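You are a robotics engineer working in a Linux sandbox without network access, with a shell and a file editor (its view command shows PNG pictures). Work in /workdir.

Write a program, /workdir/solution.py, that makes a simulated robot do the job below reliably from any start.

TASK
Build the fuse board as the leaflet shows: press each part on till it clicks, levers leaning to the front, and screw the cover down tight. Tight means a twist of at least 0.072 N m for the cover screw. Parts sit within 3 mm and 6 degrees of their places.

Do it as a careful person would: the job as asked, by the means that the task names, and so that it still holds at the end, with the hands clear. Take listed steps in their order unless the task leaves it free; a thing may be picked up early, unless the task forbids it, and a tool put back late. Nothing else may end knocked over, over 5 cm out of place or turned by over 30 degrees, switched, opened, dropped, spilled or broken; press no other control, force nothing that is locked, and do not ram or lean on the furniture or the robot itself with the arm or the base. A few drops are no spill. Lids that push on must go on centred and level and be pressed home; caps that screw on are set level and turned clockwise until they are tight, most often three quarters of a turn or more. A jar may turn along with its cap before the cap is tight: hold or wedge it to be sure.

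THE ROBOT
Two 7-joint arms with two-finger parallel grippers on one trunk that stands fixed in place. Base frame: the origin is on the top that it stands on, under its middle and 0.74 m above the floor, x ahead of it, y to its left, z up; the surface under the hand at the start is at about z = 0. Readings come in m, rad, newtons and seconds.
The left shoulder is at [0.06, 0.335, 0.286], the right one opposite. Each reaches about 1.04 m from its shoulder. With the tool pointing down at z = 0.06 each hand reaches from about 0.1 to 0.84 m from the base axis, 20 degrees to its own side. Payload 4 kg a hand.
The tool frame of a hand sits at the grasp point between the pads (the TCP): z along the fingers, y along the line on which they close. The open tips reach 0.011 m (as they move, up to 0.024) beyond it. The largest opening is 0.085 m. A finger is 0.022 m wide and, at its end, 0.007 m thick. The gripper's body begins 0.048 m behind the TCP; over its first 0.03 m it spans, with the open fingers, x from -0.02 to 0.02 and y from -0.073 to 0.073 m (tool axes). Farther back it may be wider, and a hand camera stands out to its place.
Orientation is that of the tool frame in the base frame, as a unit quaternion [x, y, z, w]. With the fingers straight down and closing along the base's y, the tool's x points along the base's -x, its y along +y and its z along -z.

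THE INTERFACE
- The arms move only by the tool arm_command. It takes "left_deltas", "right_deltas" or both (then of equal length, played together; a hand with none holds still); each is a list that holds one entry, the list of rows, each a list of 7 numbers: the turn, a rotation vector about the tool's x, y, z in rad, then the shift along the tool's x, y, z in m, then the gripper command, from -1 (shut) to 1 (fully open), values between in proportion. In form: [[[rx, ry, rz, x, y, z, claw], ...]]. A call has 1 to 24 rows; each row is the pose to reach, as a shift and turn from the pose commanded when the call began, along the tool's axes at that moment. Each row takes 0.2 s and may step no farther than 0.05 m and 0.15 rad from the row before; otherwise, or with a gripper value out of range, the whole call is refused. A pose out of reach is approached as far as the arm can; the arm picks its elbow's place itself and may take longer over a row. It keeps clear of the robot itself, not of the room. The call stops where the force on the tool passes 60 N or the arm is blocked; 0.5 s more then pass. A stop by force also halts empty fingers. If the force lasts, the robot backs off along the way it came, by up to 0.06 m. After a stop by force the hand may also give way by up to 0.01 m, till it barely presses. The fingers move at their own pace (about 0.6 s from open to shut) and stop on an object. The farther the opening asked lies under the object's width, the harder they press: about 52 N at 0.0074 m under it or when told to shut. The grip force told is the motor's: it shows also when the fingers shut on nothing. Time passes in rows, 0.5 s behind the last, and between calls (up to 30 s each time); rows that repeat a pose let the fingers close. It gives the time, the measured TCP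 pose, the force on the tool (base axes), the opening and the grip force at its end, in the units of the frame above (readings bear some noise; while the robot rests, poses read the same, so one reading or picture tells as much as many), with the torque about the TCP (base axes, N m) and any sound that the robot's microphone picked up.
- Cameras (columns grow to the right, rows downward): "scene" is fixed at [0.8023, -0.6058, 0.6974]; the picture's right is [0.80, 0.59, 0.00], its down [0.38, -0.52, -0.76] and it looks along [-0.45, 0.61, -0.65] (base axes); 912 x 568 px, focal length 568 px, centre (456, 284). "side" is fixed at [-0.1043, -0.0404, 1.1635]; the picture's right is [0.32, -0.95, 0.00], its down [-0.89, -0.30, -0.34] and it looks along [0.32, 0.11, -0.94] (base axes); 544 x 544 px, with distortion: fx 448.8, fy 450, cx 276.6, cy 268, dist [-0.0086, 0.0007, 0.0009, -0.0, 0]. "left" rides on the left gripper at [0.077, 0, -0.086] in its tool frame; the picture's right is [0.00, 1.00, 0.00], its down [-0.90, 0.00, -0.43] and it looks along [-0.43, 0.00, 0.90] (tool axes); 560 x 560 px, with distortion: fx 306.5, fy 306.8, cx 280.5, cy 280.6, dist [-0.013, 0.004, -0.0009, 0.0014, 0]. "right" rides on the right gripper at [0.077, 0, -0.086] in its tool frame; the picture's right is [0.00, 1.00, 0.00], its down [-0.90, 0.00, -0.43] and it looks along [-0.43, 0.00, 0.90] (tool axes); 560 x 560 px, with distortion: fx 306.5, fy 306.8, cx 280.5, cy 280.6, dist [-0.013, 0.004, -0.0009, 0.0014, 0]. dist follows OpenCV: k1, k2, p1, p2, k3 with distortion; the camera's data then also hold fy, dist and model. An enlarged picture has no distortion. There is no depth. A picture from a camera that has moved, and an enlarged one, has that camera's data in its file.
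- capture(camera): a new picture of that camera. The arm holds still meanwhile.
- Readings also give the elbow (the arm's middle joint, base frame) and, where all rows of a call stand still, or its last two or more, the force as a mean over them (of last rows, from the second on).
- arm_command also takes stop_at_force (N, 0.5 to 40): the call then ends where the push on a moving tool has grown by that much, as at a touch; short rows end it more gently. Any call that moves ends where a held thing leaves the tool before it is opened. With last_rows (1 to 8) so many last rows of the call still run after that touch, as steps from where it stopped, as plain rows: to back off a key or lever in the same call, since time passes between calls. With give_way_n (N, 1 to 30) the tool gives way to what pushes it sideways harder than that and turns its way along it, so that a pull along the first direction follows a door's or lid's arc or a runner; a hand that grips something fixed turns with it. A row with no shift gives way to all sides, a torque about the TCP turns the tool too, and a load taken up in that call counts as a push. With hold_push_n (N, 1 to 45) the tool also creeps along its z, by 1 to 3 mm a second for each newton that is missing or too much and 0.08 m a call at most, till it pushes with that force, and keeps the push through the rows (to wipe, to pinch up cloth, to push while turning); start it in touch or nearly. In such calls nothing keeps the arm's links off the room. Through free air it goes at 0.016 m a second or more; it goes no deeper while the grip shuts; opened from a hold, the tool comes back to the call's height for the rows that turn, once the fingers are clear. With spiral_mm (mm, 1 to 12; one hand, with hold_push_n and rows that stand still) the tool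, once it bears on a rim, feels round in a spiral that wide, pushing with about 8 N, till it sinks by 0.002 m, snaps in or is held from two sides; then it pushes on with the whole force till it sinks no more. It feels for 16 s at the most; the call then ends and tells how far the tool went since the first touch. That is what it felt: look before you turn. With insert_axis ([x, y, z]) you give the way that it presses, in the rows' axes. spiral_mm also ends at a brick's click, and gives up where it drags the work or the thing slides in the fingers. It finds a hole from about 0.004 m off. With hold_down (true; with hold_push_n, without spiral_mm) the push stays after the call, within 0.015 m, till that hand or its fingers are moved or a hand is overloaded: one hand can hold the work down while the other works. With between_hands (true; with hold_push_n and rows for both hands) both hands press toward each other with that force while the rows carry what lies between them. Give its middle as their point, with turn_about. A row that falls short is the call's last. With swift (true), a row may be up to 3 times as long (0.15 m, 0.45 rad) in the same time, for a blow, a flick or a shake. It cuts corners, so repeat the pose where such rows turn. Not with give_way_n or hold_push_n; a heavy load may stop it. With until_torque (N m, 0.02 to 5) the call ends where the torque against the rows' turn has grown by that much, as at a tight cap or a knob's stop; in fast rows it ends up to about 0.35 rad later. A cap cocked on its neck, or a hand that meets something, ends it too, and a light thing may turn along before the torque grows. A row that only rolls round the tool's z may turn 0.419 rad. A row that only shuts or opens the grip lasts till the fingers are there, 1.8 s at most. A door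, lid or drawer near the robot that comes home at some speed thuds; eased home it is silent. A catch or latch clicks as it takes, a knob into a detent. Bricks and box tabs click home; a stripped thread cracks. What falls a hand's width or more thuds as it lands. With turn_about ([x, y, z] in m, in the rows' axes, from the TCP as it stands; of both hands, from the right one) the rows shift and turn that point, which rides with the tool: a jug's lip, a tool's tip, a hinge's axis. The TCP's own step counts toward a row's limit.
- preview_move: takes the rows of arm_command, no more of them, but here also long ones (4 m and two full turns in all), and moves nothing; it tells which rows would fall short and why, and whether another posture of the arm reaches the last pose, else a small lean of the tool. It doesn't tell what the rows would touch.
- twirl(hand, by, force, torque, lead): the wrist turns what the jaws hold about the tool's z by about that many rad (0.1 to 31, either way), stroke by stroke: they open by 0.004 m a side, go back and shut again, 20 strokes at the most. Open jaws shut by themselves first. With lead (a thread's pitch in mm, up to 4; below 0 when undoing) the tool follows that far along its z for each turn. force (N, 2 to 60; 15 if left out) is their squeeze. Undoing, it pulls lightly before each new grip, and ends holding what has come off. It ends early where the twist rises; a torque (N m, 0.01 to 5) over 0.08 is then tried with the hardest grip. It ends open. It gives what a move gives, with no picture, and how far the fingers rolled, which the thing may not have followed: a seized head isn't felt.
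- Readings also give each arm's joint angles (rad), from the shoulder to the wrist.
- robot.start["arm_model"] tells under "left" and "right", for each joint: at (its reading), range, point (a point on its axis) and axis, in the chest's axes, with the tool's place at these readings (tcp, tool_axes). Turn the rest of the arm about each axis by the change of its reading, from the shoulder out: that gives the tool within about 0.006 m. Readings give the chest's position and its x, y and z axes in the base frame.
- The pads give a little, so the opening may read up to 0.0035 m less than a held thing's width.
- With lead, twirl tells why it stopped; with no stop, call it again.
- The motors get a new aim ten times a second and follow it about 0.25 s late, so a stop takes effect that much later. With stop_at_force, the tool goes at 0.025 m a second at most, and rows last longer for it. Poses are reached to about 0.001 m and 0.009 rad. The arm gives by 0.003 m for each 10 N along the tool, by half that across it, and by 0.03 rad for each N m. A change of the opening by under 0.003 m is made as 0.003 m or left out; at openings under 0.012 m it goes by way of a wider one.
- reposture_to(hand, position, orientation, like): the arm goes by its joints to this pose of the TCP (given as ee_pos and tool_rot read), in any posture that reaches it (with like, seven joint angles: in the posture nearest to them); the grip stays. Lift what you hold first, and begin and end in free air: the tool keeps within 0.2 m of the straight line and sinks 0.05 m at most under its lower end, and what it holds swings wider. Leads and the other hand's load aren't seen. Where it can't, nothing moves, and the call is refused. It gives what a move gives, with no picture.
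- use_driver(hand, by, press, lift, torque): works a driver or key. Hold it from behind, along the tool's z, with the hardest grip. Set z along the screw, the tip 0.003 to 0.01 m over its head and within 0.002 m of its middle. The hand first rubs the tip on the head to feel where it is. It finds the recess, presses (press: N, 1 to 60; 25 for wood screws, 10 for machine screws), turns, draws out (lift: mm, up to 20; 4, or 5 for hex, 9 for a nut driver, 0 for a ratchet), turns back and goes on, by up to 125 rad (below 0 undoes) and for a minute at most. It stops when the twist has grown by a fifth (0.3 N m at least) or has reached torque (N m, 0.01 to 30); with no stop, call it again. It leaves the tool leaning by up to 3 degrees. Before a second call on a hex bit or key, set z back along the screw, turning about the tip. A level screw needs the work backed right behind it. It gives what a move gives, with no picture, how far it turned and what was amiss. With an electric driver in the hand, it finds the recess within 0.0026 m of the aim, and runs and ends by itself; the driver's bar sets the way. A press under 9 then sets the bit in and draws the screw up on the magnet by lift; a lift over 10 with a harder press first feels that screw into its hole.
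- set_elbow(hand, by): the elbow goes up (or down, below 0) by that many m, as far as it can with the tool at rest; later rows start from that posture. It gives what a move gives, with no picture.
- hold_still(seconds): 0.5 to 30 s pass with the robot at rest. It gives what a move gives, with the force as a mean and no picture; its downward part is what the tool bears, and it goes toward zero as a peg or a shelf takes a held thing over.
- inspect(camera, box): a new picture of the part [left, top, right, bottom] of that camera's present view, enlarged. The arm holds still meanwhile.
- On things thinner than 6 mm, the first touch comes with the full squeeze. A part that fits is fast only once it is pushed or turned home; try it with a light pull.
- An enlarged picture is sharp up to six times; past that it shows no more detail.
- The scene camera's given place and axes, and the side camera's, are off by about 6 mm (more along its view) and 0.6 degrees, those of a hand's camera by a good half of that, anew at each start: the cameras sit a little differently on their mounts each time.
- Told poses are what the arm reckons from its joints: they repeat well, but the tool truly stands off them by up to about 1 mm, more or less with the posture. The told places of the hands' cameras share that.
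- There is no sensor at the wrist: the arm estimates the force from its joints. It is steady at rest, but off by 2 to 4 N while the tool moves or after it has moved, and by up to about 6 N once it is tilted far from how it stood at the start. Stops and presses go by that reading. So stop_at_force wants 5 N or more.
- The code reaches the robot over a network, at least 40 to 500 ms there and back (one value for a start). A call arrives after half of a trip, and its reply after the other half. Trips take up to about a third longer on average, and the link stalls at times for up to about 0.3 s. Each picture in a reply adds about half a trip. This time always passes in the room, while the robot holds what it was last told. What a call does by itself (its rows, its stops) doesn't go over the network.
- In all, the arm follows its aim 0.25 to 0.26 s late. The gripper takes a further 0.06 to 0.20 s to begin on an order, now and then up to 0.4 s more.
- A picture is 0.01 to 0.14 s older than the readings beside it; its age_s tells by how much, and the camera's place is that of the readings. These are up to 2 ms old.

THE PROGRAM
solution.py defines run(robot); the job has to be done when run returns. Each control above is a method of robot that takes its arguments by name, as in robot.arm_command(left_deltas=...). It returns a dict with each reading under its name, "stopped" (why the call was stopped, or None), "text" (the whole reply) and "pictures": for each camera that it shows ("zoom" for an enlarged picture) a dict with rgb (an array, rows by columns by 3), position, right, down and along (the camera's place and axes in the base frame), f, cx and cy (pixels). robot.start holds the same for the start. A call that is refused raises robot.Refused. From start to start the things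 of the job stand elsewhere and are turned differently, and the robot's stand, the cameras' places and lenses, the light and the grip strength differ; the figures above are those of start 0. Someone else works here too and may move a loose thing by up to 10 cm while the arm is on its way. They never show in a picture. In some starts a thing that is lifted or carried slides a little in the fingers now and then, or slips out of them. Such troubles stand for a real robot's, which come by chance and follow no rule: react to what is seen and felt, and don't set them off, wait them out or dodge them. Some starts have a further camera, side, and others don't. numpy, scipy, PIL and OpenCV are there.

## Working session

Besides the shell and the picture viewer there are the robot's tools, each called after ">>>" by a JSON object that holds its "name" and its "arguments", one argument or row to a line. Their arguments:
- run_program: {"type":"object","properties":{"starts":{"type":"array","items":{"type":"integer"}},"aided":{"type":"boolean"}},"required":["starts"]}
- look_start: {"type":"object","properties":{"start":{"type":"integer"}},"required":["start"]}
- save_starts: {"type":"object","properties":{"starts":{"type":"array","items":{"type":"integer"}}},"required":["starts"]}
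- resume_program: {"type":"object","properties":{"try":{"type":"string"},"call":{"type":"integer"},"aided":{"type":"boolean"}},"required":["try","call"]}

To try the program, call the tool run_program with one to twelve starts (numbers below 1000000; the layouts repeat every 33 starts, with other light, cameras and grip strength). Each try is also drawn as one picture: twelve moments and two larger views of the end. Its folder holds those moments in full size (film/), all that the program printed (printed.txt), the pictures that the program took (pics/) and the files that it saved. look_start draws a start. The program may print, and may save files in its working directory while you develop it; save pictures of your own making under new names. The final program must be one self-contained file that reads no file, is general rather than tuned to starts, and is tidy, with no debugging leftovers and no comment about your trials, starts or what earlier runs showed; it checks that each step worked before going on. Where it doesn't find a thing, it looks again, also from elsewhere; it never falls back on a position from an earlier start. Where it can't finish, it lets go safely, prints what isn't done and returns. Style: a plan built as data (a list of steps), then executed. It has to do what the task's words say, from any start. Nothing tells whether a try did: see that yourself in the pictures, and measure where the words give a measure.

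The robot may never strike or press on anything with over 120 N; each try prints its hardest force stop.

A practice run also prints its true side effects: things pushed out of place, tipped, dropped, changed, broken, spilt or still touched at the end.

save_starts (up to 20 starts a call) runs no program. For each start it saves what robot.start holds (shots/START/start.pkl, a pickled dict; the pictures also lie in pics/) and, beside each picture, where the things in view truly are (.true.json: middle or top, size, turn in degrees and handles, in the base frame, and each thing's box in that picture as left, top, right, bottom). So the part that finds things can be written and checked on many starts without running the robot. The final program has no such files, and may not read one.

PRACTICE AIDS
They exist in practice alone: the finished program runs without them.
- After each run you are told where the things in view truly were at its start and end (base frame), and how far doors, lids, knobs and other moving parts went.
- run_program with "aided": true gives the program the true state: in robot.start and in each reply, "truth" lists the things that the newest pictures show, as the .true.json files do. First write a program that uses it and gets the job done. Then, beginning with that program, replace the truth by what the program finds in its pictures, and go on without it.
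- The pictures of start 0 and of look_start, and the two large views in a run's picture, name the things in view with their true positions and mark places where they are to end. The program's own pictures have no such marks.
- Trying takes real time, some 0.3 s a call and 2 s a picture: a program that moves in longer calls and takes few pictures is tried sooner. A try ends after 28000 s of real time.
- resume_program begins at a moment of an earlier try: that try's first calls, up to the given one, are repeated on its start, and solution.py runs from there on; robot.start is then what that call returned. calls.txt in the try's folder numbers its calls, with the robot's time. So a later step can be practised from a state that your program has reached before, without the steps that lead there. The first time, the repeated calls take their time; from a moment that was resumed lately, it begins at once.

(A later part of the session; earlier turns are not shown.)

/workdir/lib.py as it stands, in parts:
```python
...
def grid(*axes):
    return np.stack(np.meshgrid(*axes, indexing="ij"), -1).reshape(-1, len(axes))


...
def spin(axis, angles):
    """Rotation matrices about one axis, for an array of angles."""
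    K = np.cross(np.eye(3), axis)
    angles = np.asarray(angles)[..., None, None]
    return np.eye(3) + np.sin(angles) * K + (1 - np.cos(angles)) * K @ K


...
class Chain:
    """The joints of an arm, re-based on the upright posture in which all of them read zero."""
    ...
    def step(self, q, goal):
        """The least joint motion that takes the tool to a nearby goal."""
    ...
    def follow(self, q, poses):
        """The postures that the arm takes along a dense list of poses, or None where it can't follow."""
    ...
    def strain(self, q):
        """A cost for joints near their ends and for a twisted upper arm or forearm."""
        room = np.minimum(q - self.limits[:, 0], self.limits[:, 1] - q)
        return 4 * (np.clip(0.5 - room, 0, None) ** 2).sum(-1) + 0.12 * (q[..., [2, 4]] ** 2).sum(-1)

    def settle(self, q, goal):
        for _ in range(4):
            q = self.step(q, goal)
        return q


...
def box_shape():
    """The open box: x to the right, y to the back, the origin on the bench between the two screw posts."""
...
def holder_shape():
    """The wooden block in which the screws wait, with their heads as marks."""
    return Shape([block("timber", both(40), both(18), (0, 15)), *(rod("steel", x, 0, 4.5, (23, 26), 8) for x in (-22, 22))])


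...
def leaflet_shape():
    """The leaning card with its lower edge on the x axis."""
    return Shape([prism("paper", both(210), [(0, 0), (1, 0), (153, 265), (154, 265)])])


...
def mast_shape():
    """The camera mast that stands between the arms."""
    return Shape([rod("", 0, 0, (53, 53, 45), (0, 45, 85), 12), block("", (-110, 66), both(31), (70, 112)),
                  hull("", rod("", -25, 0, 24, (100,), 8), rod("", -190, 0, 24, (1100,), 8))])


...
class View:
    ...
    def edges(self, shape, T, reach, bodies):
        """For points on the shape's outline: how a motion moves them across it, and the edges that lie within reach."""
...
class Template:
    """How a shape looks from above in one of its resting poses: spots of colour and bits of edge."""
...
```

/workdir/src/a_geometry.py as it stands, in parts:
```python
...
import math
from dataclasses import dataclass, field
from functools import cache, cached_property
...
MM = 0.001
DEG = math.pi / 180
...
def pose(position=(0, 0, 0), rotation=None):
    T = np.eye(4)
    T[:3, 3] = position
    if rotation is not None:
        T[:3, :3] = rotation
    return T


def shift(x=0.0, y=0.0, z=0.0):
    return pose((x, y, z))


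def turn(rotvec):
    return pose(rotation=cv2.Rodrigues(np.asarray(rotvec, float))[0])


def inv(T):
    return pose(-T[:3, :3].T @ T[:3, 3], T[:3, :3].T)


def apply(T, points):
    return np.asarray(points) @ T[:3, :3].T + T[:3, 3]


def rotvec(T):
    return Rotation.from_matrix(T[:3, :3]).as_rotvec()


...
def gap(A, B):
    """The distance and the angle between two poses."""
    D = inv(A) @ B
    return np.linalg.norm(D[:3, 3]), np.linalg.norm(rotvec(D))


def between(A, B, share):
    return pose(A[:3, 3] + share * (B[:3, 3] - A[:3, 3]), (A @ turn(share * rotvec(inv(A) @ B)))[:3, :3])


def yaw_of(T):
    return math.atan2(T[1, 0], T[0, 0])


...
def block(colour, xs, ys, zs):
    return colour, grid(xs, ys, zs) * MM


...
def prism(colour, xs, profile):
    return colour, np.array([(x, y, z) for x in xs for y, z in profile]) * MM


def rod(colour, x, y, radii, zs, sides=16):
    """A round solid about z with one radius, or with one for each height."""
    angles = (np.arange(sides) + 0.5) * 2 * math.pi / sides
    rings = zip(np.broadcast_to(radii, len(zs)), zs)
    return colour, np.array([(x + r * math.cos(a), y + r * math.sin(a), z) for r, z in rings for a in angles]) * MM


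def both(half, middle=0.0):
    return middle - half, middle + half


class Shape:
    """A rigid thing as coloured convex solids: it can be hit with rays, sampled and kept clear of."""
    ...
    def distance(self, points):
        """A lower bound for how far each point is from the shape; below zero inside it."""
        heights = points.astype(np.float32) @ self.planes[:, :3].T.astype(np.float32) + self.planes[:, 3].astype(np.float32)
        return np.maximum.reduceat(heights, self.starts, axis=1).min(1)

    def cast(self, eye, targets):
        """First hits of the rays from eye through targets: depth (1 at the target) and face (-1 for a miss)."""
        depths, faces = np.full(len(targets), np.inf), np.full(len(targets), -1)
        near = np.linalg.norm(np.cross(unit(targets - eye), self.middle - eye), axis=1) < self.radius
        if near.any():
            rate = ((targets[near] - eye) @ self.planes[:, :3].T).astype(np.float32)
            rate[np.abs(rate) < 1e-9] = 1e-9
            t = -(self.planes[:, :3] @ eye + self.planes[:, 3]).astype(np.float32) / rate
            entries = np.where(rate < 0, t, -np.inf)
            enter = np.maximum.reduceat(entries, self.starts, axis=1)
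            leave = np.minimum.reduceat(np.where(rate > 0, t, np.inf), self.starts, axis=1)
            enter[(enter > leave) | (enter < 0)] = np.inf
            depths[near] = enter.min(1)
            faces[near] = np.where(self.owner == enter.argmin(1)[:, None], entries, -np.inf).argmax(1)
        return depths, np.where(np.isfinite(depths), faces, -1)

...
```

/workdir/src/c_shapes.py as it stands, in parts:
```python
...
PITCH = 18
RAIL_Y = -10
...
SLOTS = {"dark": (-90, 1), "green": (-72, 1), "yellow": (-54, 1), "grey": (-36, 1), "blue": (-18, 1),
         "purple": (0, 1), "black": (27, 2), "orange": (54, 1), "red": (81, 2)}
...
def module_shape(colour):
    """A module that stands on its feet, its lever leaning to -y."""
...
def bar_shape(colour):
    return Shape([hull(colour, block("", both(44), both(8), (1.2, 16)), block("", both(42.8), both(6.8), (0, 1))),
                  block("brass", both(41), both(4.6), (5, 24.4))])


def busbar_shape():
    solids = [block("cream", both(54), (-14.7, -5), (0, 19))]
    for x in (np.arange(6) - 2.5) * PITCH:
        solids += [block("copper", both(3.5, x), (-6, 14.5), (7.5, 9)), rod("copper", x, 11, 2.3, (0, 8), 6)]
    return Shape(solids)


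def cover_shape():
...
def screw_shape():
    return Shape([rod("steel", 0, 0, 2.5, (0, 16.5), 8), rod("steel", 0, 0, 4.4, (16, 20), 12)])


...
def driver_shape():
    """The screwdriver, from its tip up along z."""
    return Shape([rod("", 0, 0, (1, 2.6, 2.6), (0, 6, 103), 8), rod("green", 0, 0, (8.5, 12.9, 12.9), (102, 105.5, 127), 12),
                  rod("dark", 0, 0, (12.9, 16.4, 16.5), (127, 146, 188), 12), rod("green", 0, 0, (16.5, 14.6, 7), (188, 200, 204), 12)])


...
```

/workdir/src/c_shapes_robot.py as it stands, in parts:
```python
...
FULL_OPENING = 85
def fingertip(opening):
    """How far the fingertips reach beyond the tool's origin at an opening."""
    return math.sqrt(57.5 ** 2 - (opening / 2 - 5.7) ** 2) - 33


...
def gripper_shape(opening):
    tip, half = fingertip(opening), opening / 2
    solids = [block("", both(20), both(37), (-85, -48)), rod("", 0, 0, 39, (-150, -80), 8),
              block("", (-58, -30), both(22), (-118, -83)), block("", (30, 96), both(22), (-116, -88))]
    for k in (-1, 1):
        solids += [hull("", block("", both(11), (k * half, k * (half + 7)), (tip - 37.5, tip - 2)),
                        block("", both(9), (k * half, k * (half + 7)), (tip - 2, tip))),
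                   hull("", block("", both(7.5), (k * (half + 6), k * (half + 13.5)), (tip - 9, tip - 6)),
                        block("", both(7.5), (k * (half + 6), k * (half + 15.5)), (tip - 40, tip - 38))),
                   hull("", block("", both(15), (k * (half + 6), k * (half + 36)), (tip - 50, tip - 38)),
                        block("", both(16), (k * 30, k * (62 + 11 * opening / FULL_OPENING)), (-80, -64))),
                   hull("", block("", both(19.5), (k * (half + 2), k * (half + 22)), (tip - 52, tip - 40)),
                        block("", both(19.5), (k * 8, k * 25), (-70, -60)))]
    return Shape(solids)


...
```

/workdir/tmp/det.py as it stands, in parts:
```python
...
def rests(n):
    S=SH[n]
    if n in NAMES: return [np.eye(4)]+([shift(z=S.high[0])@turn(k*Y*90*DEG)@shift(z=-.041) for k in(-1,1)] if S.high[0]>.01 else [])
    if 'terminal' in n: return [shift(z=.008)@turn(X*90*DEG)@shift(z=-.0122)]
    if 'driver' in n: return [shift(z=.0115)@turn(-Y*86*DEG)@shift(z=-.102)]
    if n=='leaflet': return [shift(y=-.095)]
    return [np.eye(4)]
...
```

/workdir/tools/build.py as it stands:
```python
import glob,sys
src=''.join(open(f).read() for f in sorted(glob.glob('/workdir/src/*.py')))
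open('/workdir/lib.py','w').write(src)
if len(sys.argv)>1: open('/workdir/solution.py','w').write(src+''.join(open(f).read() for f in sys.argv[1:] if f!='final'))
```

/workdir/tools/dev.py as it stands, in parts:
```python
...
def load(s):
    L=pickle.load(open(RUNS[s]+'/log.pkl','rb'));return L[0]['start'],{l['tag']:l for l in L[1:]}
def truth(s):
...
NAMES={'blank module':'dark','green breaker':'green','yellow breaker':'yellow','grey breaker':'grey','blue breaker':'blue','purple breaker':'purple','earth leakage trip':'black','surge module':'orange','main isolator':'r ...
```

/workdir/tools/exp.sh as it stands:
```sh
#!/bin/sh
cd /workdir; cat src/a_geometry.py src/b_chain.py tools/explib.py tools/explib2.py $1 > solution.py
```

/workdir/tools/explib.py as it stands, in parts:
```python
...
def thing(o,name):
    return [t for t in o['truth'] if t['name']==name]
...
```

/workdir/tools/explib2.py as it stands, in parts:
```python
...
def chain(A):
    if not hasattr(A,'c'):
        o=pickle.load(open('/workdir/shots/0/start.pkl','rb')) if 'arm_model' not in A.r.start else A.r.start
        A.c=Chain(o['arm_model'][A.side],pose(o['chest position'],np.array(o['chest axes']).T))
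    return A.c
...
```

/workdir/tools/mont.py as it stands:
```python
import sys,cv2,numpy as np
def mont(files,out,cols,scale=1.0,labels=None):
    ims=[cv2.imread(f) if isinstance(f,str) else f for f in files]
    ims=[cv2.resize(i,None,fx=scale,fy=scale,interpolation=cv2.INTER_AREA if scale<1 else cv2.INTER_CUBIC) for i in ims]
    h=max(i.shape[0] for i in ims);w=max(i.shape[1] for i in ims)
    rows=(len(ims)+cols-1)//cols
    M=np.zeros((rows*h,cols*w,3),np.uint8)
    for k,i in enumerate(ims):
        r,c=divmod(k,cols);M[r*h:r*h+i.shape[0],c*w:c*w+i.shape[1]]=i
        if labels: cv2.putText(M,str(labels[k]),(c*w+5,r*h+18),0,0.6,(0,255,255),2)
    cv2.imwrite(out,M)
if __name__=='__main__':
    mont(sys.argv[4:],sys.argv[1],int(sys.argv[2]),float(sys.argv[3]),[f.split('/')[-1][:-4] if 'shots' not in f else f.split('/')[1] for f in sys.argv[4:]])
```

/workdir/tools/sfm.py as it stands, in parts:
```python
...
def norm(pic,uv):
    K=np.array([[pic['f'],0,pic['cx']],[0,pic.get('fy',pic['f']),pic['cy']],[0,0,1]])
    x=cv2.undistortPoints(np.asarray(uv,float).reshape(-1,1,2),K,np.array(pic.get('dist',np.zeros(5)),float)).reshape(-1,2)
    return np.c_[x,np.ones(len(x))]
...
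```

```bash
cd /workdir; python - <<'E'
import re
p='src/a_geometry.py';s=open(p).read()
s=s.replace("from dataclasses import dataclass, field","from dataclasses import dataclass, field, replace")
s=s.replace('''def yaw_of(T):''','''def line(A, B, step, twist=0.1):
    """Evenly spaced poses from A to B, without A."""
    count = max(1, math.ceil(max(np.divide(gap(A, B), (step, twist))) - 1e-6))
    return np.array([between(A, B, (i + 1) / count) for i in range(count)])


def raised(T, height):
    return shift(z=height) @ T


def yaw_of(T):''')
s=s.replace('''    def cast(self, eye, targets):''','''    def beyond(self, points):
        """How far each point lies outside the shape's bounding box."""
        return (np.abs(points - self.middle) - (self.high - self.low) / 2).max(-1)

    @cached_property
    def skin(self):
        """The corners, and points along the edges."""
        a, b = self.vertices[self.edges].transpose(1, 0, 2)
        counts = np.sqrt(np.linalg.norm(b - a, axis=1) / MM).astype(int)
        inner = [np.linspace(p, q, count + 1)[1:-1] for p, q, count in zip(a, b, counts) if count > 1]
        return np.vstack([self.vertices, *inner])

    def clearance(self, poses, bodies, limit):
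        """For each of the shape's poses, how far it is from the nearest of the bodies; limit where that is farther."""
        gaps = np.full(len(poses), limit)
        for other, T in bodies:
            local = np.linalg.inv(T) @ poses
            near = np.flatnonzero(other.beyond(local[:, :3, :3] @ self.middle + local[:, :3, 3]) < self.radius + limit)
            if len(near):
                R, p = local[near, :3, :3], local[near, None, :3, 3]
                for shape, points in ((other, self.skin @ R.transpose(0, 2, 1) + p), (self, (other.vertices - p) @ R)):
                    if (close := shape.beyond(points) < limit).any():
                        np.minimum.at(gaps, near[close.nonzero()[0]], shape.distance(points[close]))
        return gaps

    def lowest(self, poses):
        """The height of the shape's lowest point at each of the poses."""
        return (poses[..., 2, :3] @ self.vertices.T).min(-1) + poses[..., 2, 3]

    def cast(self, eye, targets):''')
open(p,'w').write(s)
p='src/c_shapes.py';s=open(p).read()
s+='''

def leaflet_bulk():
    """The card together with the stand behind it."""
    return Shape([prism("", both(212), [(-2, 0), (195, 0), (151, 267), (195, 267)])])
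'''
open(p,'w').write(s)
p='src/c_shapes_robot.py';s=open(p).read()
s=s.replace('''block("", (-58, -30), both(22), (-118, -83)), block("", (30, 96), both(22), (-116, -88))]''','''block("", (-58, -30), both(22), (-118, -83)), block("", (30, 96), both(22), (-116, -88)),
              block("", (0, 86), both(46), (-182, -142))]''')
s+='''

def link_shapes(chain):
    """The foot, upper arm, forearm and wrist of an arm that stands upright."""
    x, y, heights = *chain.points[3, :2] / MM, chain.points[:, 2] / MM
    spans = ((52, 0, heights[1] + 48), (56, heights[1] + 48, heights[3] + 48), (52, heights[3] - 48, heights[5] + 38),
             (44, heights[5] - 38, heights[6]))
    return [Shape([rod("", x, y, radius, (low, high), 8)]) for radius, low, high in spans]
'''
open(p,'w').write(s)
E
cat > src/e_things.py <<'E'


# ---------------------------------------------------------------- the things, how they lie and how they can be held

UPRIGHT = np.eye(4)
HALF_TURN = turn(Z * math.pi)
ROUND = [turn(Z * angle * DEG) for angle in range(0, 360, 15)]


@dataclass
class Grip:
    pose: np.ndarray                # the tool in the frame of the thing
    width: int                      # mm between the pads when they hold
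    ready: int                      # mm between them before and after
    cost: float


@dataclass(eq=False)
class Thing:
    name: str
    shape: Shape
    rests: list                     # the ways in which it lies on the bench
    grips: list = field(default_factory=list)
    bulk: Shape = None              # what to keep clear of, where that is more than its shape
    pose: np.ndarray = None
    loose: bool = True

    @cached_property
    def templates(self):
        return [Template(self.shape, rest) for rest in self.rests]

    @property
    def middle(self):
        return apply(self.pose, self.shape.middle)


def grips(tip, closing, approach, leans, width, spare, cost=0.0):
    """Grips whose fingertips reach down to tip (mm), leaning both ways about the closing axis, the camera on either side."""
    found = []
    for lean, k in itertools.product(sorted({*leans, *(-lean for lean in leans)}), (1, -1)):
        z = spin(closing, lean * DEG) @ approach
        aside = z - (z @ approach) * approach
        place = tip + 12 * aside - 9.5 * np.linalg.norm(aside) * approach - fingertip(width) * z
        found.append(Grip(pose(place * MM, np.column_stack([np.cross(k * closing, z), k * closing, z])),
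                          width, width + spare, cost + (lean / 50) ** 2))
    return found


def module(name, colour):
    shape, width = module_shape(colour), SLOTS[colour][1]
    nose = [grip for x in (0, -4, 4, -8, 8) for grip in grips((x, 0, 52.5), Y, -Z, range(0, 76, 15), 45, 15, abs(x) / 20)]
    sides = [grip for approach in spin(X, np.arange(8) * 45 * DEG) @ Z
             for grip in grips((0, 0, 36) + 5 * approach, X, approach, (0,), width * PITCH, 15, 1.5)]
    lying = [shift(z=shape.high[0]) @ turn(k * Y * 90 * DEG) @ shift(z=-41 * MM) for k in (-1, 1)]
    return Thing(name, shape, [UPRIGHT, *lying] if width > 1 else [UPRIGHT], nose + sides)


def bar(name, colour):
    top = [grip for x in (0, -6, 6, -14, 14) for grip in grips((x, 0, 8), Y, -Z, (0, 15), 16, 18, abs(x) / 30)]
    side = [grip for x in (-28, 28) for k in (-1, 1) for grip in grips((x, -5.5 * k, 12.2), Z, -k * Y, (0, 20, 40), 25, 20)]
    return Thing(name, bar_shape(colour), [shift(z=8 * MM) @ turn(X * 90 * DEG) @ shift(z=-12.2 * MM)], top + side)


def busbar():
    holds = [grip for x in (0, -18, 18) for grip in grips((x, -9.85, 11), Y, -Z, range(0, 61, 15), 10, 10, abs(x) / 20)]
    return Thing("busbar", busbar_shape(), [UPRIGHT], holds)


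def cover():
    return Thing("cover", cover_shape(), [UPRIGHT], grips((0, RAIL_Y, 39), Y, -Z, range(0, 61, 15), 56, 18))


def screw(name):
    holds = [replace(grip, pose=spun @ grip.pose) for spun in ROUND[:12] for grip in grips((0, 0, 12.5), Y, -Z, (0, 15, 30, 45), 9, 13)]
    return Thing(name, screw_shape(), [], holds)


def driver():
    across = [grip for z in (116, 124) for grip in grips((-8, 0, z), Y, -X, (0, 15, 30, 45), 26, 22, (z - 116) / 20)]
    behind = [replace(grip, pose=spun @ grip.pose) for spun in ROUND[:12:3] for grip in grips((0, 0, 148), Y, -Z, (0,), 33, 22)]
    return Thing("screwdriver", driver_shape(), [shift(z=11.5 * MM) @ turn(-Y * 86 * DEG) @ shift(z=-102 * MM)], across + behind)
E
cat > src/f_arm.py <<'E'


# ---------------------------------------------------------------- one arm of the robot

ROW_SHIFT, ROW_TURN = 0.044, 0.13
PARKED = np.array([15 * DEG, -0.1, 0, 1.1, 0, 1.4, 0])
GIVE = 0.3 * MM                     # how far the arm gives for each newton


class Snag(Exception):
    """Something went otherwise than planned; the step can be taken up again from how things now stand."""


class Arm:
    def __init__(self, robot, side):
        self.robot, self.side = robot, side
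        start = robot.start
        self.chain = Chain(start["arm_model"][side], pose(start["chest position"], np.array(start["chest axes"]).T))
        self.shapes = link_shapes(self.chain)
        self.outward = np.sign(self.chain.shoulder[1])
        self.parked = PARKED * self.chain.signs * np.where(np.arange(7) == 0, self.outward, 1)
        self.mount = np.zeros(6)
        self.load = self.grip = None
        self.claw = FULL_OPENING
        self.read(start)

    def read(self, reply):
        self.pose = pose(reply[self.side + "_ee_pos"], Rotation.from_quat(reply[self.side + "_tool_rot"]).as_matrix())
        self.q = np.array(reply[self.side + "_joint angles"])
        self.force = np.array(reply[self.side + "_ft_force"])
        self.opening = reply[self.side + "_opening"] / MM
        self.heard = str(reply.get("heard") or "")
        if self.load:
            self.load.pose = self.pose @ inv(self.grip.pose)
        return reply

    def call(self, control, **arguments):
        try:
            return self.read(getattr(self.robot, control)(**arguments))
        except self.robot.Refused as refusal:
            raise Snag(f"{control} was refused: {refusal}") from refusal

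    def hold(self, thing, grip):
        self.load, self.grip = thing, grip
        if thing:
            thing.pose = self.pose @ inv(grip.pose)

    def links(self, q):
        """The arm's links as bodies, for one posture or for many."""
        frames = self.chain.links(q)
        return list(zip(self.shapes, (np.eye(4), *(frames[..., joint, :, :] for joint in (1, 3, 5)))))

    def bodies(self):
        return [(gripper_shape(round(np.clip(self.opening, 0, FULL_OPENING))), self.pose), *self.links(self.q)]

    def play(self, poses, **options):
        """Takes the tool through poses, a row for each. Tells why it was stopped on the way, if it was."""
        heard, stopped, poses = "", None, list(poses)
        while poses and not stopped:
            steps = [inv(self.pose) @ T for T in poses[:24]]
            rows = [[*rotvec(step), *step[:3, 3], 2 * self.claw / FULL_OPENING - 1] for step in steps]
            rows = rows[:1] + list(itertools.takewhile(lambda row: np.linalg.norm(row[:3]) < 1.5, rows[1:]))
            stopped = self.call("arm_command", **{self.side + "_deltas": [np.array(rows).tolist()]}, **options)["stopped"]
            heard, last, poses = heard + self.heard, poses[len(rows) - 1], poses[len(rows):]
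            if poses and not stopped:
                poses[:1] = line(self.pose, poses[0], 0.049, 0.135) if gap(self.pose, last)[0] < 0.02 else []
        self.heard = heard
        return stopped

    def run(self, poses):
        """A move through free air, which has to arrive."""
        if stopped := self.play(poses):
            raise Snag(f"the {self.side} arm was stopped: {stopped}")
        if np.any(np.greater(gap(self.pose, poses[-1]), (6 * MM, 0.05))):
            raise Snag(f"the {self.side} arm fell short")

    def go(self, goal, step=0.025):
        self.run(line(self.pose, goal, step))

    def feel(self, goal, force, step=4 * MM):
        """Moves toward goal slowly. Tells whether the tool met something on the way."""
        return bool(self.play(line(self.pose, goal, step), stop_at_force=force))

    def rise(self, height):
        """Goes straight up, also from where it presses on something."""
        self.play(line(self.pose, raised(self.pose, height), 0.015))

    def set_claw(self, opening):
        self.claw = min(opening, FULL_OPENING)
        self.play([self.pose] * 2)

    def picture(self, around=None, span=0.0):
        """A new picture of the hand's camera: whole, or enlarged around a box of pixels."""
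        if around is None:
            return self.call("capture", camera=self.side)["pictures"][self.side]
        return self.call("inspect", camera=self.side, box=[round(v) for v in (*(around - span), *(around + span))])["pictures"]["zoom"]
E
grep -n "heard" runs/01*/printed.txt | head -5; grep -rn "STOP\|>>" runs/0{06,08,09,12,16}*/printed.txt | cut -c1-260 | head -20
```

```text
runs/016_start0/printed.txt:38:   >> None ['heard: snap'] ['heard']
runs/006_start0/printed.txt:2:   >> None [] []
runs/006_start0/printed.txt:7:   >> None [] []
runs/006_start0/printed.txt:9:   >> None [] []
runs/006_start0/printed.txt:11:   >> None [] []
runs/006_start0/printed.txt:13:   >> None ['heard: snap'] ['heard']
runs/006_start0/printed.txt:15:   >> None [] []
runs/006_start0/printed.txt:17:   >> None [] []
runs/006_start0/printed.txt:19:   >> None [] []
runs/006_start0/printed.txt:25:   >> None [] []
runs/006_start0/printed.txt:30:   >> None [] []
runs/006_start0/printed.txt:32:   >> None [] []
runs/006_start0/printed.txt:34:   >> None [] []
runs/006_start0/printed.txt:36:   >> None [] []
runs/006_start0/printed.txt:38:   >> None [] []
runs/006_start0/printed.txt:40:   >> None [] []
runs/006_start0/printed.txt:42:   >> None [] []
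runs/006_start0/printed.txt:48:   >> None [] []
runs/006_start0/printed.txt:53:   >> None [] []
runs/006_start0/printed.txt:55:   >> None [] []
runs/006_start0/printed.txt:57:   >> None [] []
```

```bash
cd /workdir; python - <<'E'
p='src/f_arm.py';s=open(p).read()
s=s.replace('''            heard, last, poses = heard + self.heard, poses[len(rows) - 1], poses[len(rows):]
            if poses and not stopped:
                poses[:1] = line(self.pose, poses[0], 0.049, 0.135) if gap(self.pose, last)[0] < 0.02 else []
''','''            heard, poses = heard + self.heard, poses[len(rows):]
''')
open(p,'w').write(s)
E
cat > src/g_planner.py <<'E'


# ---------------------------------------------------------------- planning

HOVER = 0.06                        # how far above a grip the hand arrives and leaves
STANDOFF = 0.075                    # the same, along the tool, where two hands meet
SNUG, ROOMY, ARM_ROOM = 1.0 * MM, 18 * MM, 12 * MM
MEETING_ROOM = np.array([[0.28, -0.2, 0.16], [0.5, 0.2, 0.36]])


@dataclass
class Berth:
    """Where a thing is to go."""
    poses: list                     # any of these will do
    way: np.ndarray                 # the offsets from it by which the thing comes, from the top down
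    lean: float                     # how far the tool may lean there
    let_go: bool = True


@dataclass
class Meeting:
    pose: np.ndarray                # of the thing, in the air
    grip: Grip                      # of the hand that takes it


def through(corners, step=0.012):
    return np.concatenate([corners[:1], *(line(A, B, step) for A, B in itertools.pairwise(corners))])


def descent(tool):
    return through([raised(tool, HOVER), tool])


def advance(tool):
    return through([tool @ shift(z=-STANDOFF), tool])


def sweep(chain, knots):
    """The tool's poses, half a row apart, as the joints go evenly from knot to knot and pause at each."""
    poses, shares = [], np.linspace(0, 1, 60)
    for a, b in itertools.pairwise(knots):
        dense = chain.tool(a + shares[:, None] * (b - a))
        shifts = np.linalg.norm(np.diff(dense[:, :3, 3], axis=0), axis=1) / ROW_SHIFT
        turns = np.linalg.norm(np.diff(dense[:, :3, :3], axis=0), axis=(1, 2)) / math.sqrt(2) / ROW_TURN
        progress = np.cumsum([0, *np.maximum(shifts, turns) + 1e-9])
        even = np.interp(np.linspace(0, progress[-1], 2 * math.ceil(progress[-1]) + 1)[1:], progress, shares)
        poses += list(chain.tool(a + np.append(even, [1, 1])[:, None] * (b - a)))
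    return np.array(poses)


def straight(corners):
    """The same along straight lines."""
    poses = []
    for A, B in itertools.pairwise(corners):
        count = 2 * len(line(A, B, ROW_SHIFT, ROW_TURN))
        poses += [between(A, B, min(1, (i + 1) / count)) for i in range(count + 2)]
    return np.array(poses)


class Planner:
    """Knows what stands where, and finds grips, places and routes that touch nothing."""

    def __init__(self, arms, things):
        self.arms, self.things = arms, things
        self.fixtures = [(mast_shape(), np.eye(4))]
        self.floor = 0.0            # the hands stay above it
        self.bench = None           # the sides of an area that is known to be bench
        self.random = np.random.default_rng(0)

    def other(self, arm):
        return self.arms[1 - self.arms.index(arm)]

    def bodies(self, *without):
        return self.fixtures + [(thing.bulk or thing.shape, thing.pose) for thing in self.things
                                if thing.pose is not None and thing not in without]

    def room(self, shape, poses, bodies, limit):
        return np.minimum(shape.clearance(poses, bodies, limit), shape.lowest(poses) - self.floor)

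    @staticmethod
    def links_clear(arm, postures, bodies):
        """Whether the links keep clear of the bodies, and the hand and wrist of their own arm."""
        foot, (upper, frames), *outer = arm.links(postures)
        if any(shape.clearance(at, bodies, ARM_ROOM).min() < ARM_ROOM for shape, at in ((upper, frames), *outer)):
            return False
        return all(min(shape.lowest(at).min() + ARM_ROOM * (shape is not outer[1][0]) * 2, shape.clearance(at, [foot], 1.0 * ARM_ROOM).min(),
                       shape.clearance(np.linalg.inv(frames) @ at, [(upper, np.eye(4))], ARM_ROOM).min()) >= ARM_ROOM
                   for shape, at in (outer[1], (gripper_shape(60), arm.chain.tool(postures))))

    def stance(self, arm, path, bodies):
        """Postures in which the arm can go along a short path, or None."""
        postures, costs = (values[0] for values in arm.chain.postures(path[:1]))
        for k in np.argsort(costs)[:5]:
            if np.isfinite(costs[k]) and (along := arm.chain.follow(arm.chain.settle(postures[k], path[0]), path)) is not None:
                if self.links_clear(arm, along[[0, -1]], bodies):
                    return along
        return None

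    def reaches(self, arm, path, *without):
        idle = self.other(arm)
        return self.stance(arm, path, self.bodies(*without) + idle.links(idle.parked)) is not None

    @staticmethod
    def ranked(arm, tools, costs):
        """The reachable ones of many tool poses as (cost, index), the easiest first."""
        costs = costs + arm.chain.postures(tools)[1].min(1) if len(tools) else np.zeros(0)
        return [(costs[k], k) for k in np.argsort(costs) if np.isfinite(costs[k])]

    # ------------------------------------------------------------ taking and setting down

    def fits(self, arm, thing, at, grip):
        """What it costs for want of room to take or leave a thing at a pose; infinite where it can't be done."""
        tool, bodies = at @ grip.pose, self.bodies(thing)
        wide, shut, path = gripper_shape(grip.ready), gripper_shape(grip.width), descent(tool)
        if min(shut.lowest(tool), wide.clearance(path, [(thing.shape, at)], 2 * SNUG).min()) < SNUG:
            return math.inf
        room = min(wide.clearance(path, bodies, ROOMY).min(), shut.clearance(tool[None], bodies, ROOMY).min())
        return 0.6 * (1 - room / ROOMY) ** 2 if room > 2.5 * SNUG and self.reaches(arm, path, thing) else math.inf

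    def holds(self, thing, at, choices):
        """Those of the (arm, grip, cost) that can take a thing at a pose, about the best first."""
        queue = []
        for arm in self.arms:
            own = [(grip, cost) for who, grip, cost in choices
                   if who is arm and (tool := at @ grip.pose)[2, 2] < -0.3 and abs(tool[2, 1]) < 0.15]
            tools = at @ np.array([grip.pose for grip, _ in own]).reshape(-1, 4, 4)
            queue += [(cost, id(arm), k, False, arm, own[k][0]) for cost, k in self.ranked(arm, tools, [cost for _, cost in own])]
        while queue:
            queue.sort()
            cost, *order, checked, arm, grip = queue.pop(0)
            if checked:
                yield arm, grip
            elif np.isfinite(extra := self.fits(arm, thing, at, grip)):
                queue.append((cost + extra, *order, True, arm, grip))

    def docking(self, arm, thing, grip, berth):
        """The cost of bringing a thing in a grip to its berth, and the pose it then has; None where it can't be done."""
        targets = np.array([T for T in berth.poses if (T @ grip.pose)[2, 2] < -math.cos(berth.lean)]).reshape(-1, 4, 4)
        bodies = self.bodies(thing)
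        for cost, k in self.ranked(arm, targets @ grip.pose, 0.0):
            tool = targets[k] @ grip.pose
            path = through([pose(offset) @ tool for offset in (*berth.way, np.zeros(3))])
            if self.room(gripper_shape(grip.width), path, bodies, SNUG).min() < SNUG:
                continue
            if berth.let_go and self.room(gripper_shape(grip.ready), descent(tool), bodies, SNUG).min() < SNUG:
                continue
            if self.reaches(arm, path, thing):
                return cost + (math.acos(-tool[2, 2].clip(-1, 1)) / (30 * DEG)) ** 2, targets[k]
        return None

    def finishers(self, thing, berth):
        """All (arm, grip, cost) with which a thing can go to its berth."""
        return [(arm, grip, grip.cost + found[0]) for arm in self.arms for grip in thing.grips
                if (found := self.docking(arm, thing, grip, berth))]

    def spots(self, thing, rest):
        """Free poses on the bench, as an array."""
        near = [(shape, T) for shape, T in self.bodies(thing)] + [arm.links(arm.q)[0] for arm in self.arms]
        places = grid(*(np.arange(low, high, 0.035) for low, high in BENCH.T), [0])
        places = places[(places[:, :2] @ self.bench[:, :2].T + self.bench[:, 2]).max(1) < 0]
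        places = places[np.min([shape.distance(apply(inv(T), places + 0.01 * Z)) for shape, T in near], axis=0) > 0.04]
        poses = np.array([pose(place) @ spun @ rest for place in places for spun in ROUND[::2]]).reshape(-1, 4, 4)
        corners = grid(*zip(thing.shape.low, thing.shape.high)) @ poses[:, :2, :3].transpose(0, 2, 1) + poses[:, None, :2, 3]
        return poses[(corners @ self.bench[:, :2].T + self.bench[:, 2]).max((1, 2)) < 0]

    def stopover(self, arm, thing, grip, takers):
        """A free pose on the bench at which an arm can leave a thing for one of the takers; or None."""
        poses = np.concatenate([self.spots(thing, rest) for rest in thing.rests])
        poses = poses[((tools := poses @ grip.pose)[:, 2, 2] < -0.4) & (np.abs(tools[:, 2, 1]) < 0.1)]
        if not len(poses) or not takers:
            return None
        costs = 1.5 * np.linalg.norm(poses[:, :2, 3] - thing.pose[:2, 3], axis=1) + 2 * (1 + (poses @ grip.pose)[:, 2, 2])
        onward = [who.chain.postures(poses @ best.pose)[1].min(1) + cost + 9 * ((poses @ best.pose)[:, 2, 2] > -0.3)
                  for taker in self.arms for who, best, cost in sorted((t for t in takers if t[0] is taker), key=lambda t: t[2])[:3]]
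        bodies, tried = self.bodies(thing), 0
        for _, k in self.ranked(arm, poses @ grip.pose, costs + np.min(onward, axis=0)):
            if thing.shape.clearance(poses[k:k + 1], bodies, 0.025)[0] >= 0.025 and (tried := tried + 1) < 80:
                if self.fits(arm, thing, poses[k], grip) < 0.2 and next(self.holds(thing, poses[k], takers), None):
                    return poses[k]
        return None

    def meeting(self, giver, thing, grip, takers):
        """How the other arm can take a thing over in the air in one of the takers' grips; or None."""
        taker, hand = self.other(giver), gripper_shape(grip.ready)
        options = [(theirs, cost) for who, theirs, cost in sorted(takers, key=lambda t: t[2]) if who is taker and min(
            gripper_shape(theirs.ready).clearance(advance(theirs.pose), [(gripper_shape(grip.width), grip.pose)], ROOMY).min(),
            hand.clearance(advance(grip.pose), [(gripper_shape(theirs.width), theirs.pose)], ROOMY).min()) > 4 * SNUG][:4]
        if not options:
            return None
        count, bodies = 1500, self.bodies(thing)
        poses = np.tile(np.eye(4), (count, 1, 1))
        poses[:, :3, :3], poses[:, :3, 3] = Rotation.random(count, self.random).as_matrix(), self.random.uniform(*MEETING_ROOM, (count, 3))
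        poses = poses @ pose(-thing.shape.middle)
        poses = poses[(poses @ grip.pose)[:, 2, 2] < -0.1]
        costs = giver.chain.postures(poses @ grip.pose)[1].min(1) + (poses @ grip.pose)[:, 2, 2] + 3 * poses[:, 2, 3]
        costs += 1.0 * (thing.shape.clearance(shift(z=0.03) @ np.diag([1, 1, 0, 1]) @ poses + np.diag([0, 0, 0, 0]), [], 0.03) < 0)
        ranks = sorted((cost, k, i) for i, (theirs, own) in enumerate(options)
                       for cost, k in self.ranked(taker, poses @ theirs.pose, costs + own + (poses @ theirs.pose)[:, 2, 2]))
        for _, k, i in ranks[:60]:
            theirs = options[i][0]
            leaving, coming = advance(poses[k] @ grip.pose)[::-1], advance(poses[k] @ theirs.pose)
            if min(self.room(shape, at, bodies, 0.04).min() for shape, at in
                   ((hand, leaving), (gripper_shape(theirs.ready), coming), (thing.shape, poses[k:k + 1]))) < 0.04:
                continue
            if (along := self.stance(giver, leaving, bodies + [(gripper_shape(theirs.width), coming[-1])])) is not None:
                if self.stance(taker, coming, bodies + giver.links(along[0]) + [(hand, leaving[0])]) is not None:
                    return Meeting(poses[k], theirs)
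        return None

    def first_hold(self, thing, finishers):
        """The arm and grip to take a thing with: one that can finish, else one that can pass it on to one that can."""
        if direct := next(self.holds(thing, thing.pose, finishers), None):
            return direct
        holds = list(itertools.islice(self.holds(thing, thing.pose, [(arm, grip, grip.cost) for arm in self.arms for grip in thing.grips]), 12))
        for onward in (self.meeting, self.stopover):
            for arm, grip in holds:
                if onward(arm, thing, grip, finishers) is not None:
                    return arm, grip
        return next(iter(holds), None)

    # ------------------------------------------------------------ routes

    def route(self, arm, goal, then=()):
        """Rows that take the tool to goal in a posture from which it can go on along then; or None."""
        chain, hand = arm.chain, gripper_shape(round(max(arm.opening, arm.claw)))
        moving = [(hand, np.eye(4))] + ([(arm.load.shape, inv(arm.grip.pose))] if arm.load else [])
        bodies = self.bodies(arm.load) + self.other(arm).bodies()
        postures, costs = (values[0] for values in chain.postures(goal[None]))
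        order = [k for k in np.argsort(costs + 0.04 * ((postures - arm.q) ** 2).sum(1))[:3] if np.isfinite(costs[k])]
        ends = [chain.settle(postures[k], goal) for k in order]

        def above(T, level):
            """The pose, if any, straight above T at which all that moves is as high as level."""
            short = level - min(shape.lowest(T @ at) for shape, at in moving)
            return [raised(T, short)] if short > 0.01 else []

        def lifted(q, level):
            for T in above(chain.tool(q), level):
                along = chain.follow(q, line(chain.tool(q), T, 0.04))
                yield q - 0.3 * np.eye(7)[1] * chain.signs if along is None else along[-1]

        def candidates():
            for level in (0.0, 0.13, 0.2, 0.3, 0.44):
                yield straight([arm.pose, *above(arm.pose, level), *above(goal, level), goal])
                for end in ends:
                    yield sweep(chain, [arm.q, *lifted(arm.q, level), *lifted(end, level), end])
            for end in ends * 15:
                level = self.random.uniform(0.1, 0.4)
                detour = (arm.q + end + arm.parked) / 3 + self.random.normal(0, 0.45, 7)
                yield sweep(chain, [arm.q, *lifted(arm.q, level), detour, *lifted(end, level), end])

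        def clear(path):
            away = np.minimum(*(np.linalg.norm(path[:, :3, 3] - T[:3, 3], axis=1) + 0.05 * np.linalg.norm(path[:, :3, :3] - T[:3, :3], axis=(1, 2))
                                for T in (arm.pose, goal)))
            rooms = np.min([self.room(shape, path @ at, bodies, ROOMY) for shape, at in moving], axis=0)
            return np.all(rooms >= np.minimum(min(rooms[[0, -1]].min(), 4 * MM) - 2 * MM + 0.2 * away, ROOMY))

        best, least = None, math.inf
        for tried, path in enumerate(candidates()):
            if best is not None and (tried > 19 or least < costs.min() + 0.5):
                break
            if clear(path) and (along := chain.follow(arm.q, np.array([*path, *then]))) is not None:
                if (cost := chain.strain(along[len(path) - 1]) + 0.003 * len(path)) < least and self.links_clear(arm, along[1::2], bodies):
                    best, least = path[1::2], cost
        return best
E
```

```text
(no output)
```

```bash
cd /workdir; python - <<'E'
p='src/g_planner.py';s=open(p).read()
a=s.index('        foot, (upper, frames), *outer = arm.links(postures)');b=s.index('    def stance(')
s=s[:a]+'''        foot, (upper, frames), fore, wrist = arm.links(postures)
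        gaps = [shape.clearance(at, bodies, ARM_ROOM) for shape, at in ((upper, frames), fore, wrist)] + [wrist[0].lowest(wrist[1])]
        for shape, at in (wrist, (gripper_shape(60), arm.chain.tool(postures))):
            gaps += [shape.clearance(at, [foot], ARM_ROOM), shape.clearance(np.linalg.inv(frames) @ at, [(upper, np.eye(4))], ARM_ROOM)]
        return np.min(gaps) >= ARM_ROOM

'''+s[b:]
a=s.index('        costs += 1.0 * (thing.shape.clearance(shift');b=s.index('        ranks = sorted(')
s=s[:a]+'''        costs += self.box.shape.beyond(apply(inv(self.box.pose), poses[:, :3, 3] * (1, 1, 0))) < 0.04
'''+s[b:]
s=s.replace('''    def __init__(self, arms, things):
        self.arms, self.things = arms, things''','''    def __init__(self, arms, box, things):
        self.arms, self.box, self.things = arms, box, things''')
s=s.replace('''        near = [(shape, T) for shape, T in self.bodies(thing)] + [arm''','''        near = self.bodies(thing) + [arm''')
open(p,'w').write(s)
E
cat > tmp/plantest.py <<'E'
import sys;sys.path[:0]=['/workdir/tools','/workdir/tmp']
from dev import *
GT=pickle.load(open('tmp/GT.pkl','rb'))
class Fake:
    class Refused(Exception):pass
    def __init__(s,n): s.start=pickle.load(open(f'/workdir/shots/{n}/start.pkl','rb'))
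def world(s,seed=0):
    rb=Fake(s);arms=[Arm(rb,'left'),Arm(rb,'right')];G=GT[s];rng=np.random.default_rng(seed)
    T={n:module(n,c) for n,c in NAMES.items()}
    T.update({'green terminal bar':bar('gb','green'),'blue terminal bar':bar('bb','blue'),'busbar':busbar(),'fuse board cover':cover(),'green screwdriver':driver(),
      'leaflet':Thing('leaflet',leaflet_shape(),[UPRIGHT],bulk=leaflet_bulk()),'holder':Thing('holder',holder_shape(),[UPRIGHT]),'box':Thing('box',box_shape(),[UPRIGHT])})
    for n,t in T.items(): t.pose=G[n]
    P=Planner(arms,T['box'],list(T.values()))
    for n in NAMES:
        t=T[n]
        if t.pose[2,2]<.5:
            for _ in range(100):
                t.pose=shift(*truth(s)[n]['centre'][:2])@turn(Z*rng.uniform(0,7))@t.rests[1+rng.integers(2)]
                if t.shape.clearance(t.pose[None],P.bodies(t),.02)[0]>.008: break
    B=T['box'].pose
    pts=np.vstack([apply(t.pose,t.shape.vertices) for t in T.values()]+[np.zeros((1,3))]);P.bench=ConvexHull(pts[:,:2]).equations
    loc=apply(inv(B),pts)*1000
    P.fixtures+=[(Shape([block('',(-1500,1500),(loc[:,1].max()+38,loc[:,1].max()+70),(0,410)),block('',(loc[:,0].min()-170,loc[:,0].min()-400),(-1500,1500),(0,1500))]),B)]
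    for a in arms: a.q=a.parked.copy();a.pose=a.chain.tool(a.q)
    return arms,T,P
def move(P,arm,goal,then):
    t=time.time();path=P.route(arm,goal,then)
    if path is None: print('  NOROUTE',end='');arm.q=P.stance(arm,np.array([goal,*then]),[])[0];arm.pose=goal;return
    pp=np.concatenate([line(a,b,.03) for a,b in itertools.pairwise([arm.pose,*path])])
    F=arm.chain.follow(arm.q,pp)
    if F is None: print(' NOFOLLOW',end='');F=[P.stance(arm,np.array([goal,*then]),[])[0]]
    arm.q=F[-1];arm.pose=goal
    if arm.load: arm.hold(arm.load,arm.grip)
    print(f' [{len(path)}r s{arm.chain.strain(arm.q):.1f} {time.time()-t:.1f}s]',end='')
def use(P,arm):
    o=P.other(arm)
    if not o.load and gap(o.pose,o.chain.tool(o.parked))[0]>.01: print(' park',end='');move(P,o,o.chain.tool(o.parked),())
def desc(g):
    z=g.pose[:3,2];return f'w{g.width} c{g.cost:.1f}'
if __name__=='__main__':
  for s in map(int,sys.argv[1:]):
    arms,T,P=world(s);B=T['box'].pose;R=B[:3,:3];t00=time.time()
    steps=[('green terminal bar',(-58,66,30.5)),('blue terminal bar',(58,66,30.5))]+[(n,(SLOTS[c][0],-10,9)) for n,c in list(NAMES.items())[::-1]]+[('busbar',(-27,-52.15,51.5)),('fuse board cover',(0,0,40))]
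    print('START',s)
    for n,p in steps:
        t=T[n];t0=time.time();seat=B@pose(np.array(p)*MM)
        way=np.array([(-2,0,92),(-2,0,27),(0,0,24)] if n in NAMES else [(0,0,70),(0,0,10)])*MM@R.T
        berth=Berth([seat]+([seat@HALF_TURN] if 'terminal' in n else []),way,35*DEG)
        fin=P.finishers(t,berth);print(f' {n[:8]} fin{len(fin)} {time.time()-t0:.1f}s',end='')
        for k in range(6):
            arm=next((a for a in arms if a.load),None)
            if not arm:
                h=P.first_hold(t,fin)
                if not h: print(' NOHOLD',end='');break
                arm,g=h;print(f' pick {arm.side[0]} {desc(g)}',end='');use(P,arm);arm.claw=arm.opening=g.ready;path=descent(t.pose@g.pose);move(P,arm,path[0],path);arm.claw=0;arm.opening=g.width;arm.hold(t,g)
            elif d:=P.docking(arm,t,arm.grip,berth):
                use(P,arm);path=through([pose(o)@d[1]@arm.grip.pose for o in (*way,np.zeros(3))]);move(P,arm,path[0],path);arm.hold(None,None);break
            elif m:=P.meeting(arm,t,arm.grip,fin):
                o=P.other(arm);print(' MEET',np.round(m.pose[:3,3],2),end='');use(P,arm);lv=advance(m.pose@arm.grip.pose)[::-1];move(P,arm,lv[0],lv);o.claw=o.opening=m.grip.ready
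                cm=advance(m.pose@m.grip.pose);move(P,o,cm[0],cm);o.q=o.chain.follow(o.q,cm)[-1];o.pose=cm[-1];arm.claw=arm.opening=arm.grip.ready;arm.q=arm.chain.follow(arm.q,lv)[-1];arm.pose=lv[-1];arm.hold(None,None);o.claw=0;o.opening=m.grip.width;o.hold(t,m.grip)
            elif (sp:=P.stopover(arm,t,arm.grip,fin)) is not None:
                print(' STOP',np.round(sp[:2,3],2),end='');path=descent(sp@arm.grip.pose);move(P,arm,path[0],path);arm.hold(None,None);t.pose=sp
            else: print(' DEADEND',end='');arm.hold(None,None);break
        t.pose=seat;print(f' ={time.time()-t0:.1f}s')
    print(' total %.0f'%(time.time()-t00))
E
python tmp/plantest.py 0
```

```text
START 0
 green te fin0 0.9s pick l w25 c0.2 [24r s0.3 0.1s] DEADEND =1.6s
 blue ter fin0 1.2s pick l w25 c0.0 [43r s0.2 2.0s] DEADEND =4.0s
 main iso fin90 1.9s pick r w45 c2.2 park [27r s0.0 0.2s] [14r s0.4 0.1s] STOP [ 0.43 -0.29] [11r s0.0 0.1s] pick r w45 c0.4 [8r s0.1 0.0s] [37r s0.1 0.7s] =5.3s
 surge mo fin22 1.0s pick r w45 c0.2 [24r s0.1 0.1s] [16r s0.1 0.1s] =1.3s
 earth le fin50 1.5s pick r w45 c0.4 [10r s0.3 0.1s] STOP [ 0.5  -0.08] [14r s0.3 0.1s] pick r w45 c0.0 [6r s0.1 0.0s] [14r s0.1 0.1s] =5.0s
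 purple b fin18 0.9s pick r w45 c0.2 [8r s0.3 0.0s] [14r s0.1 0.1s] =1.1s
 blue bre fin18 0.9s pick r w45 c0.2 [8r s0.1 0.0s] [13r s0.1 0.1s] =1.1s
 grey bre fin18 1.0s pick l w45 c0.2 park [20r s0.0 0.1s] [24r s0.1 0.2s] [13r s0.3 0.1s] =1.3s
 yellow b fin16 0.9s pick l w45 c0.2 [13r s0.1 0.1s] [15r s0.4 0.1s] =1.1s
 green br fin12 0.8s pick r w45 c0.2 park [17r s0.1 0.1s] [22r s0.1 0.1s] [14r s0.1 0.2s] =1.2s
 blank mo fin12 0.7s pick r w45 c0.2 [8r s0.1 0.0s] [14r s0.1 0.2s] =1.0s
 busbar fin36 1.0s pick l w10 c0.1 park [21r s0.0 0.1s] [17r s0.0 0.1s] STOP [0.15 0.02] [25r s0.1 0.4s] pick r w10 c0.0 park [19r s0.0 0.1s] [23r s0.0 0.1s] [25r s0.1 0.4s] =6.8s
 fuse boa fin14 0.3s pick l w56 c0.0 park [21r s0.0 0.1s] [14r s0.0 0.1s] [30r s0.2 0.6s] =1.1s
 total 32
```

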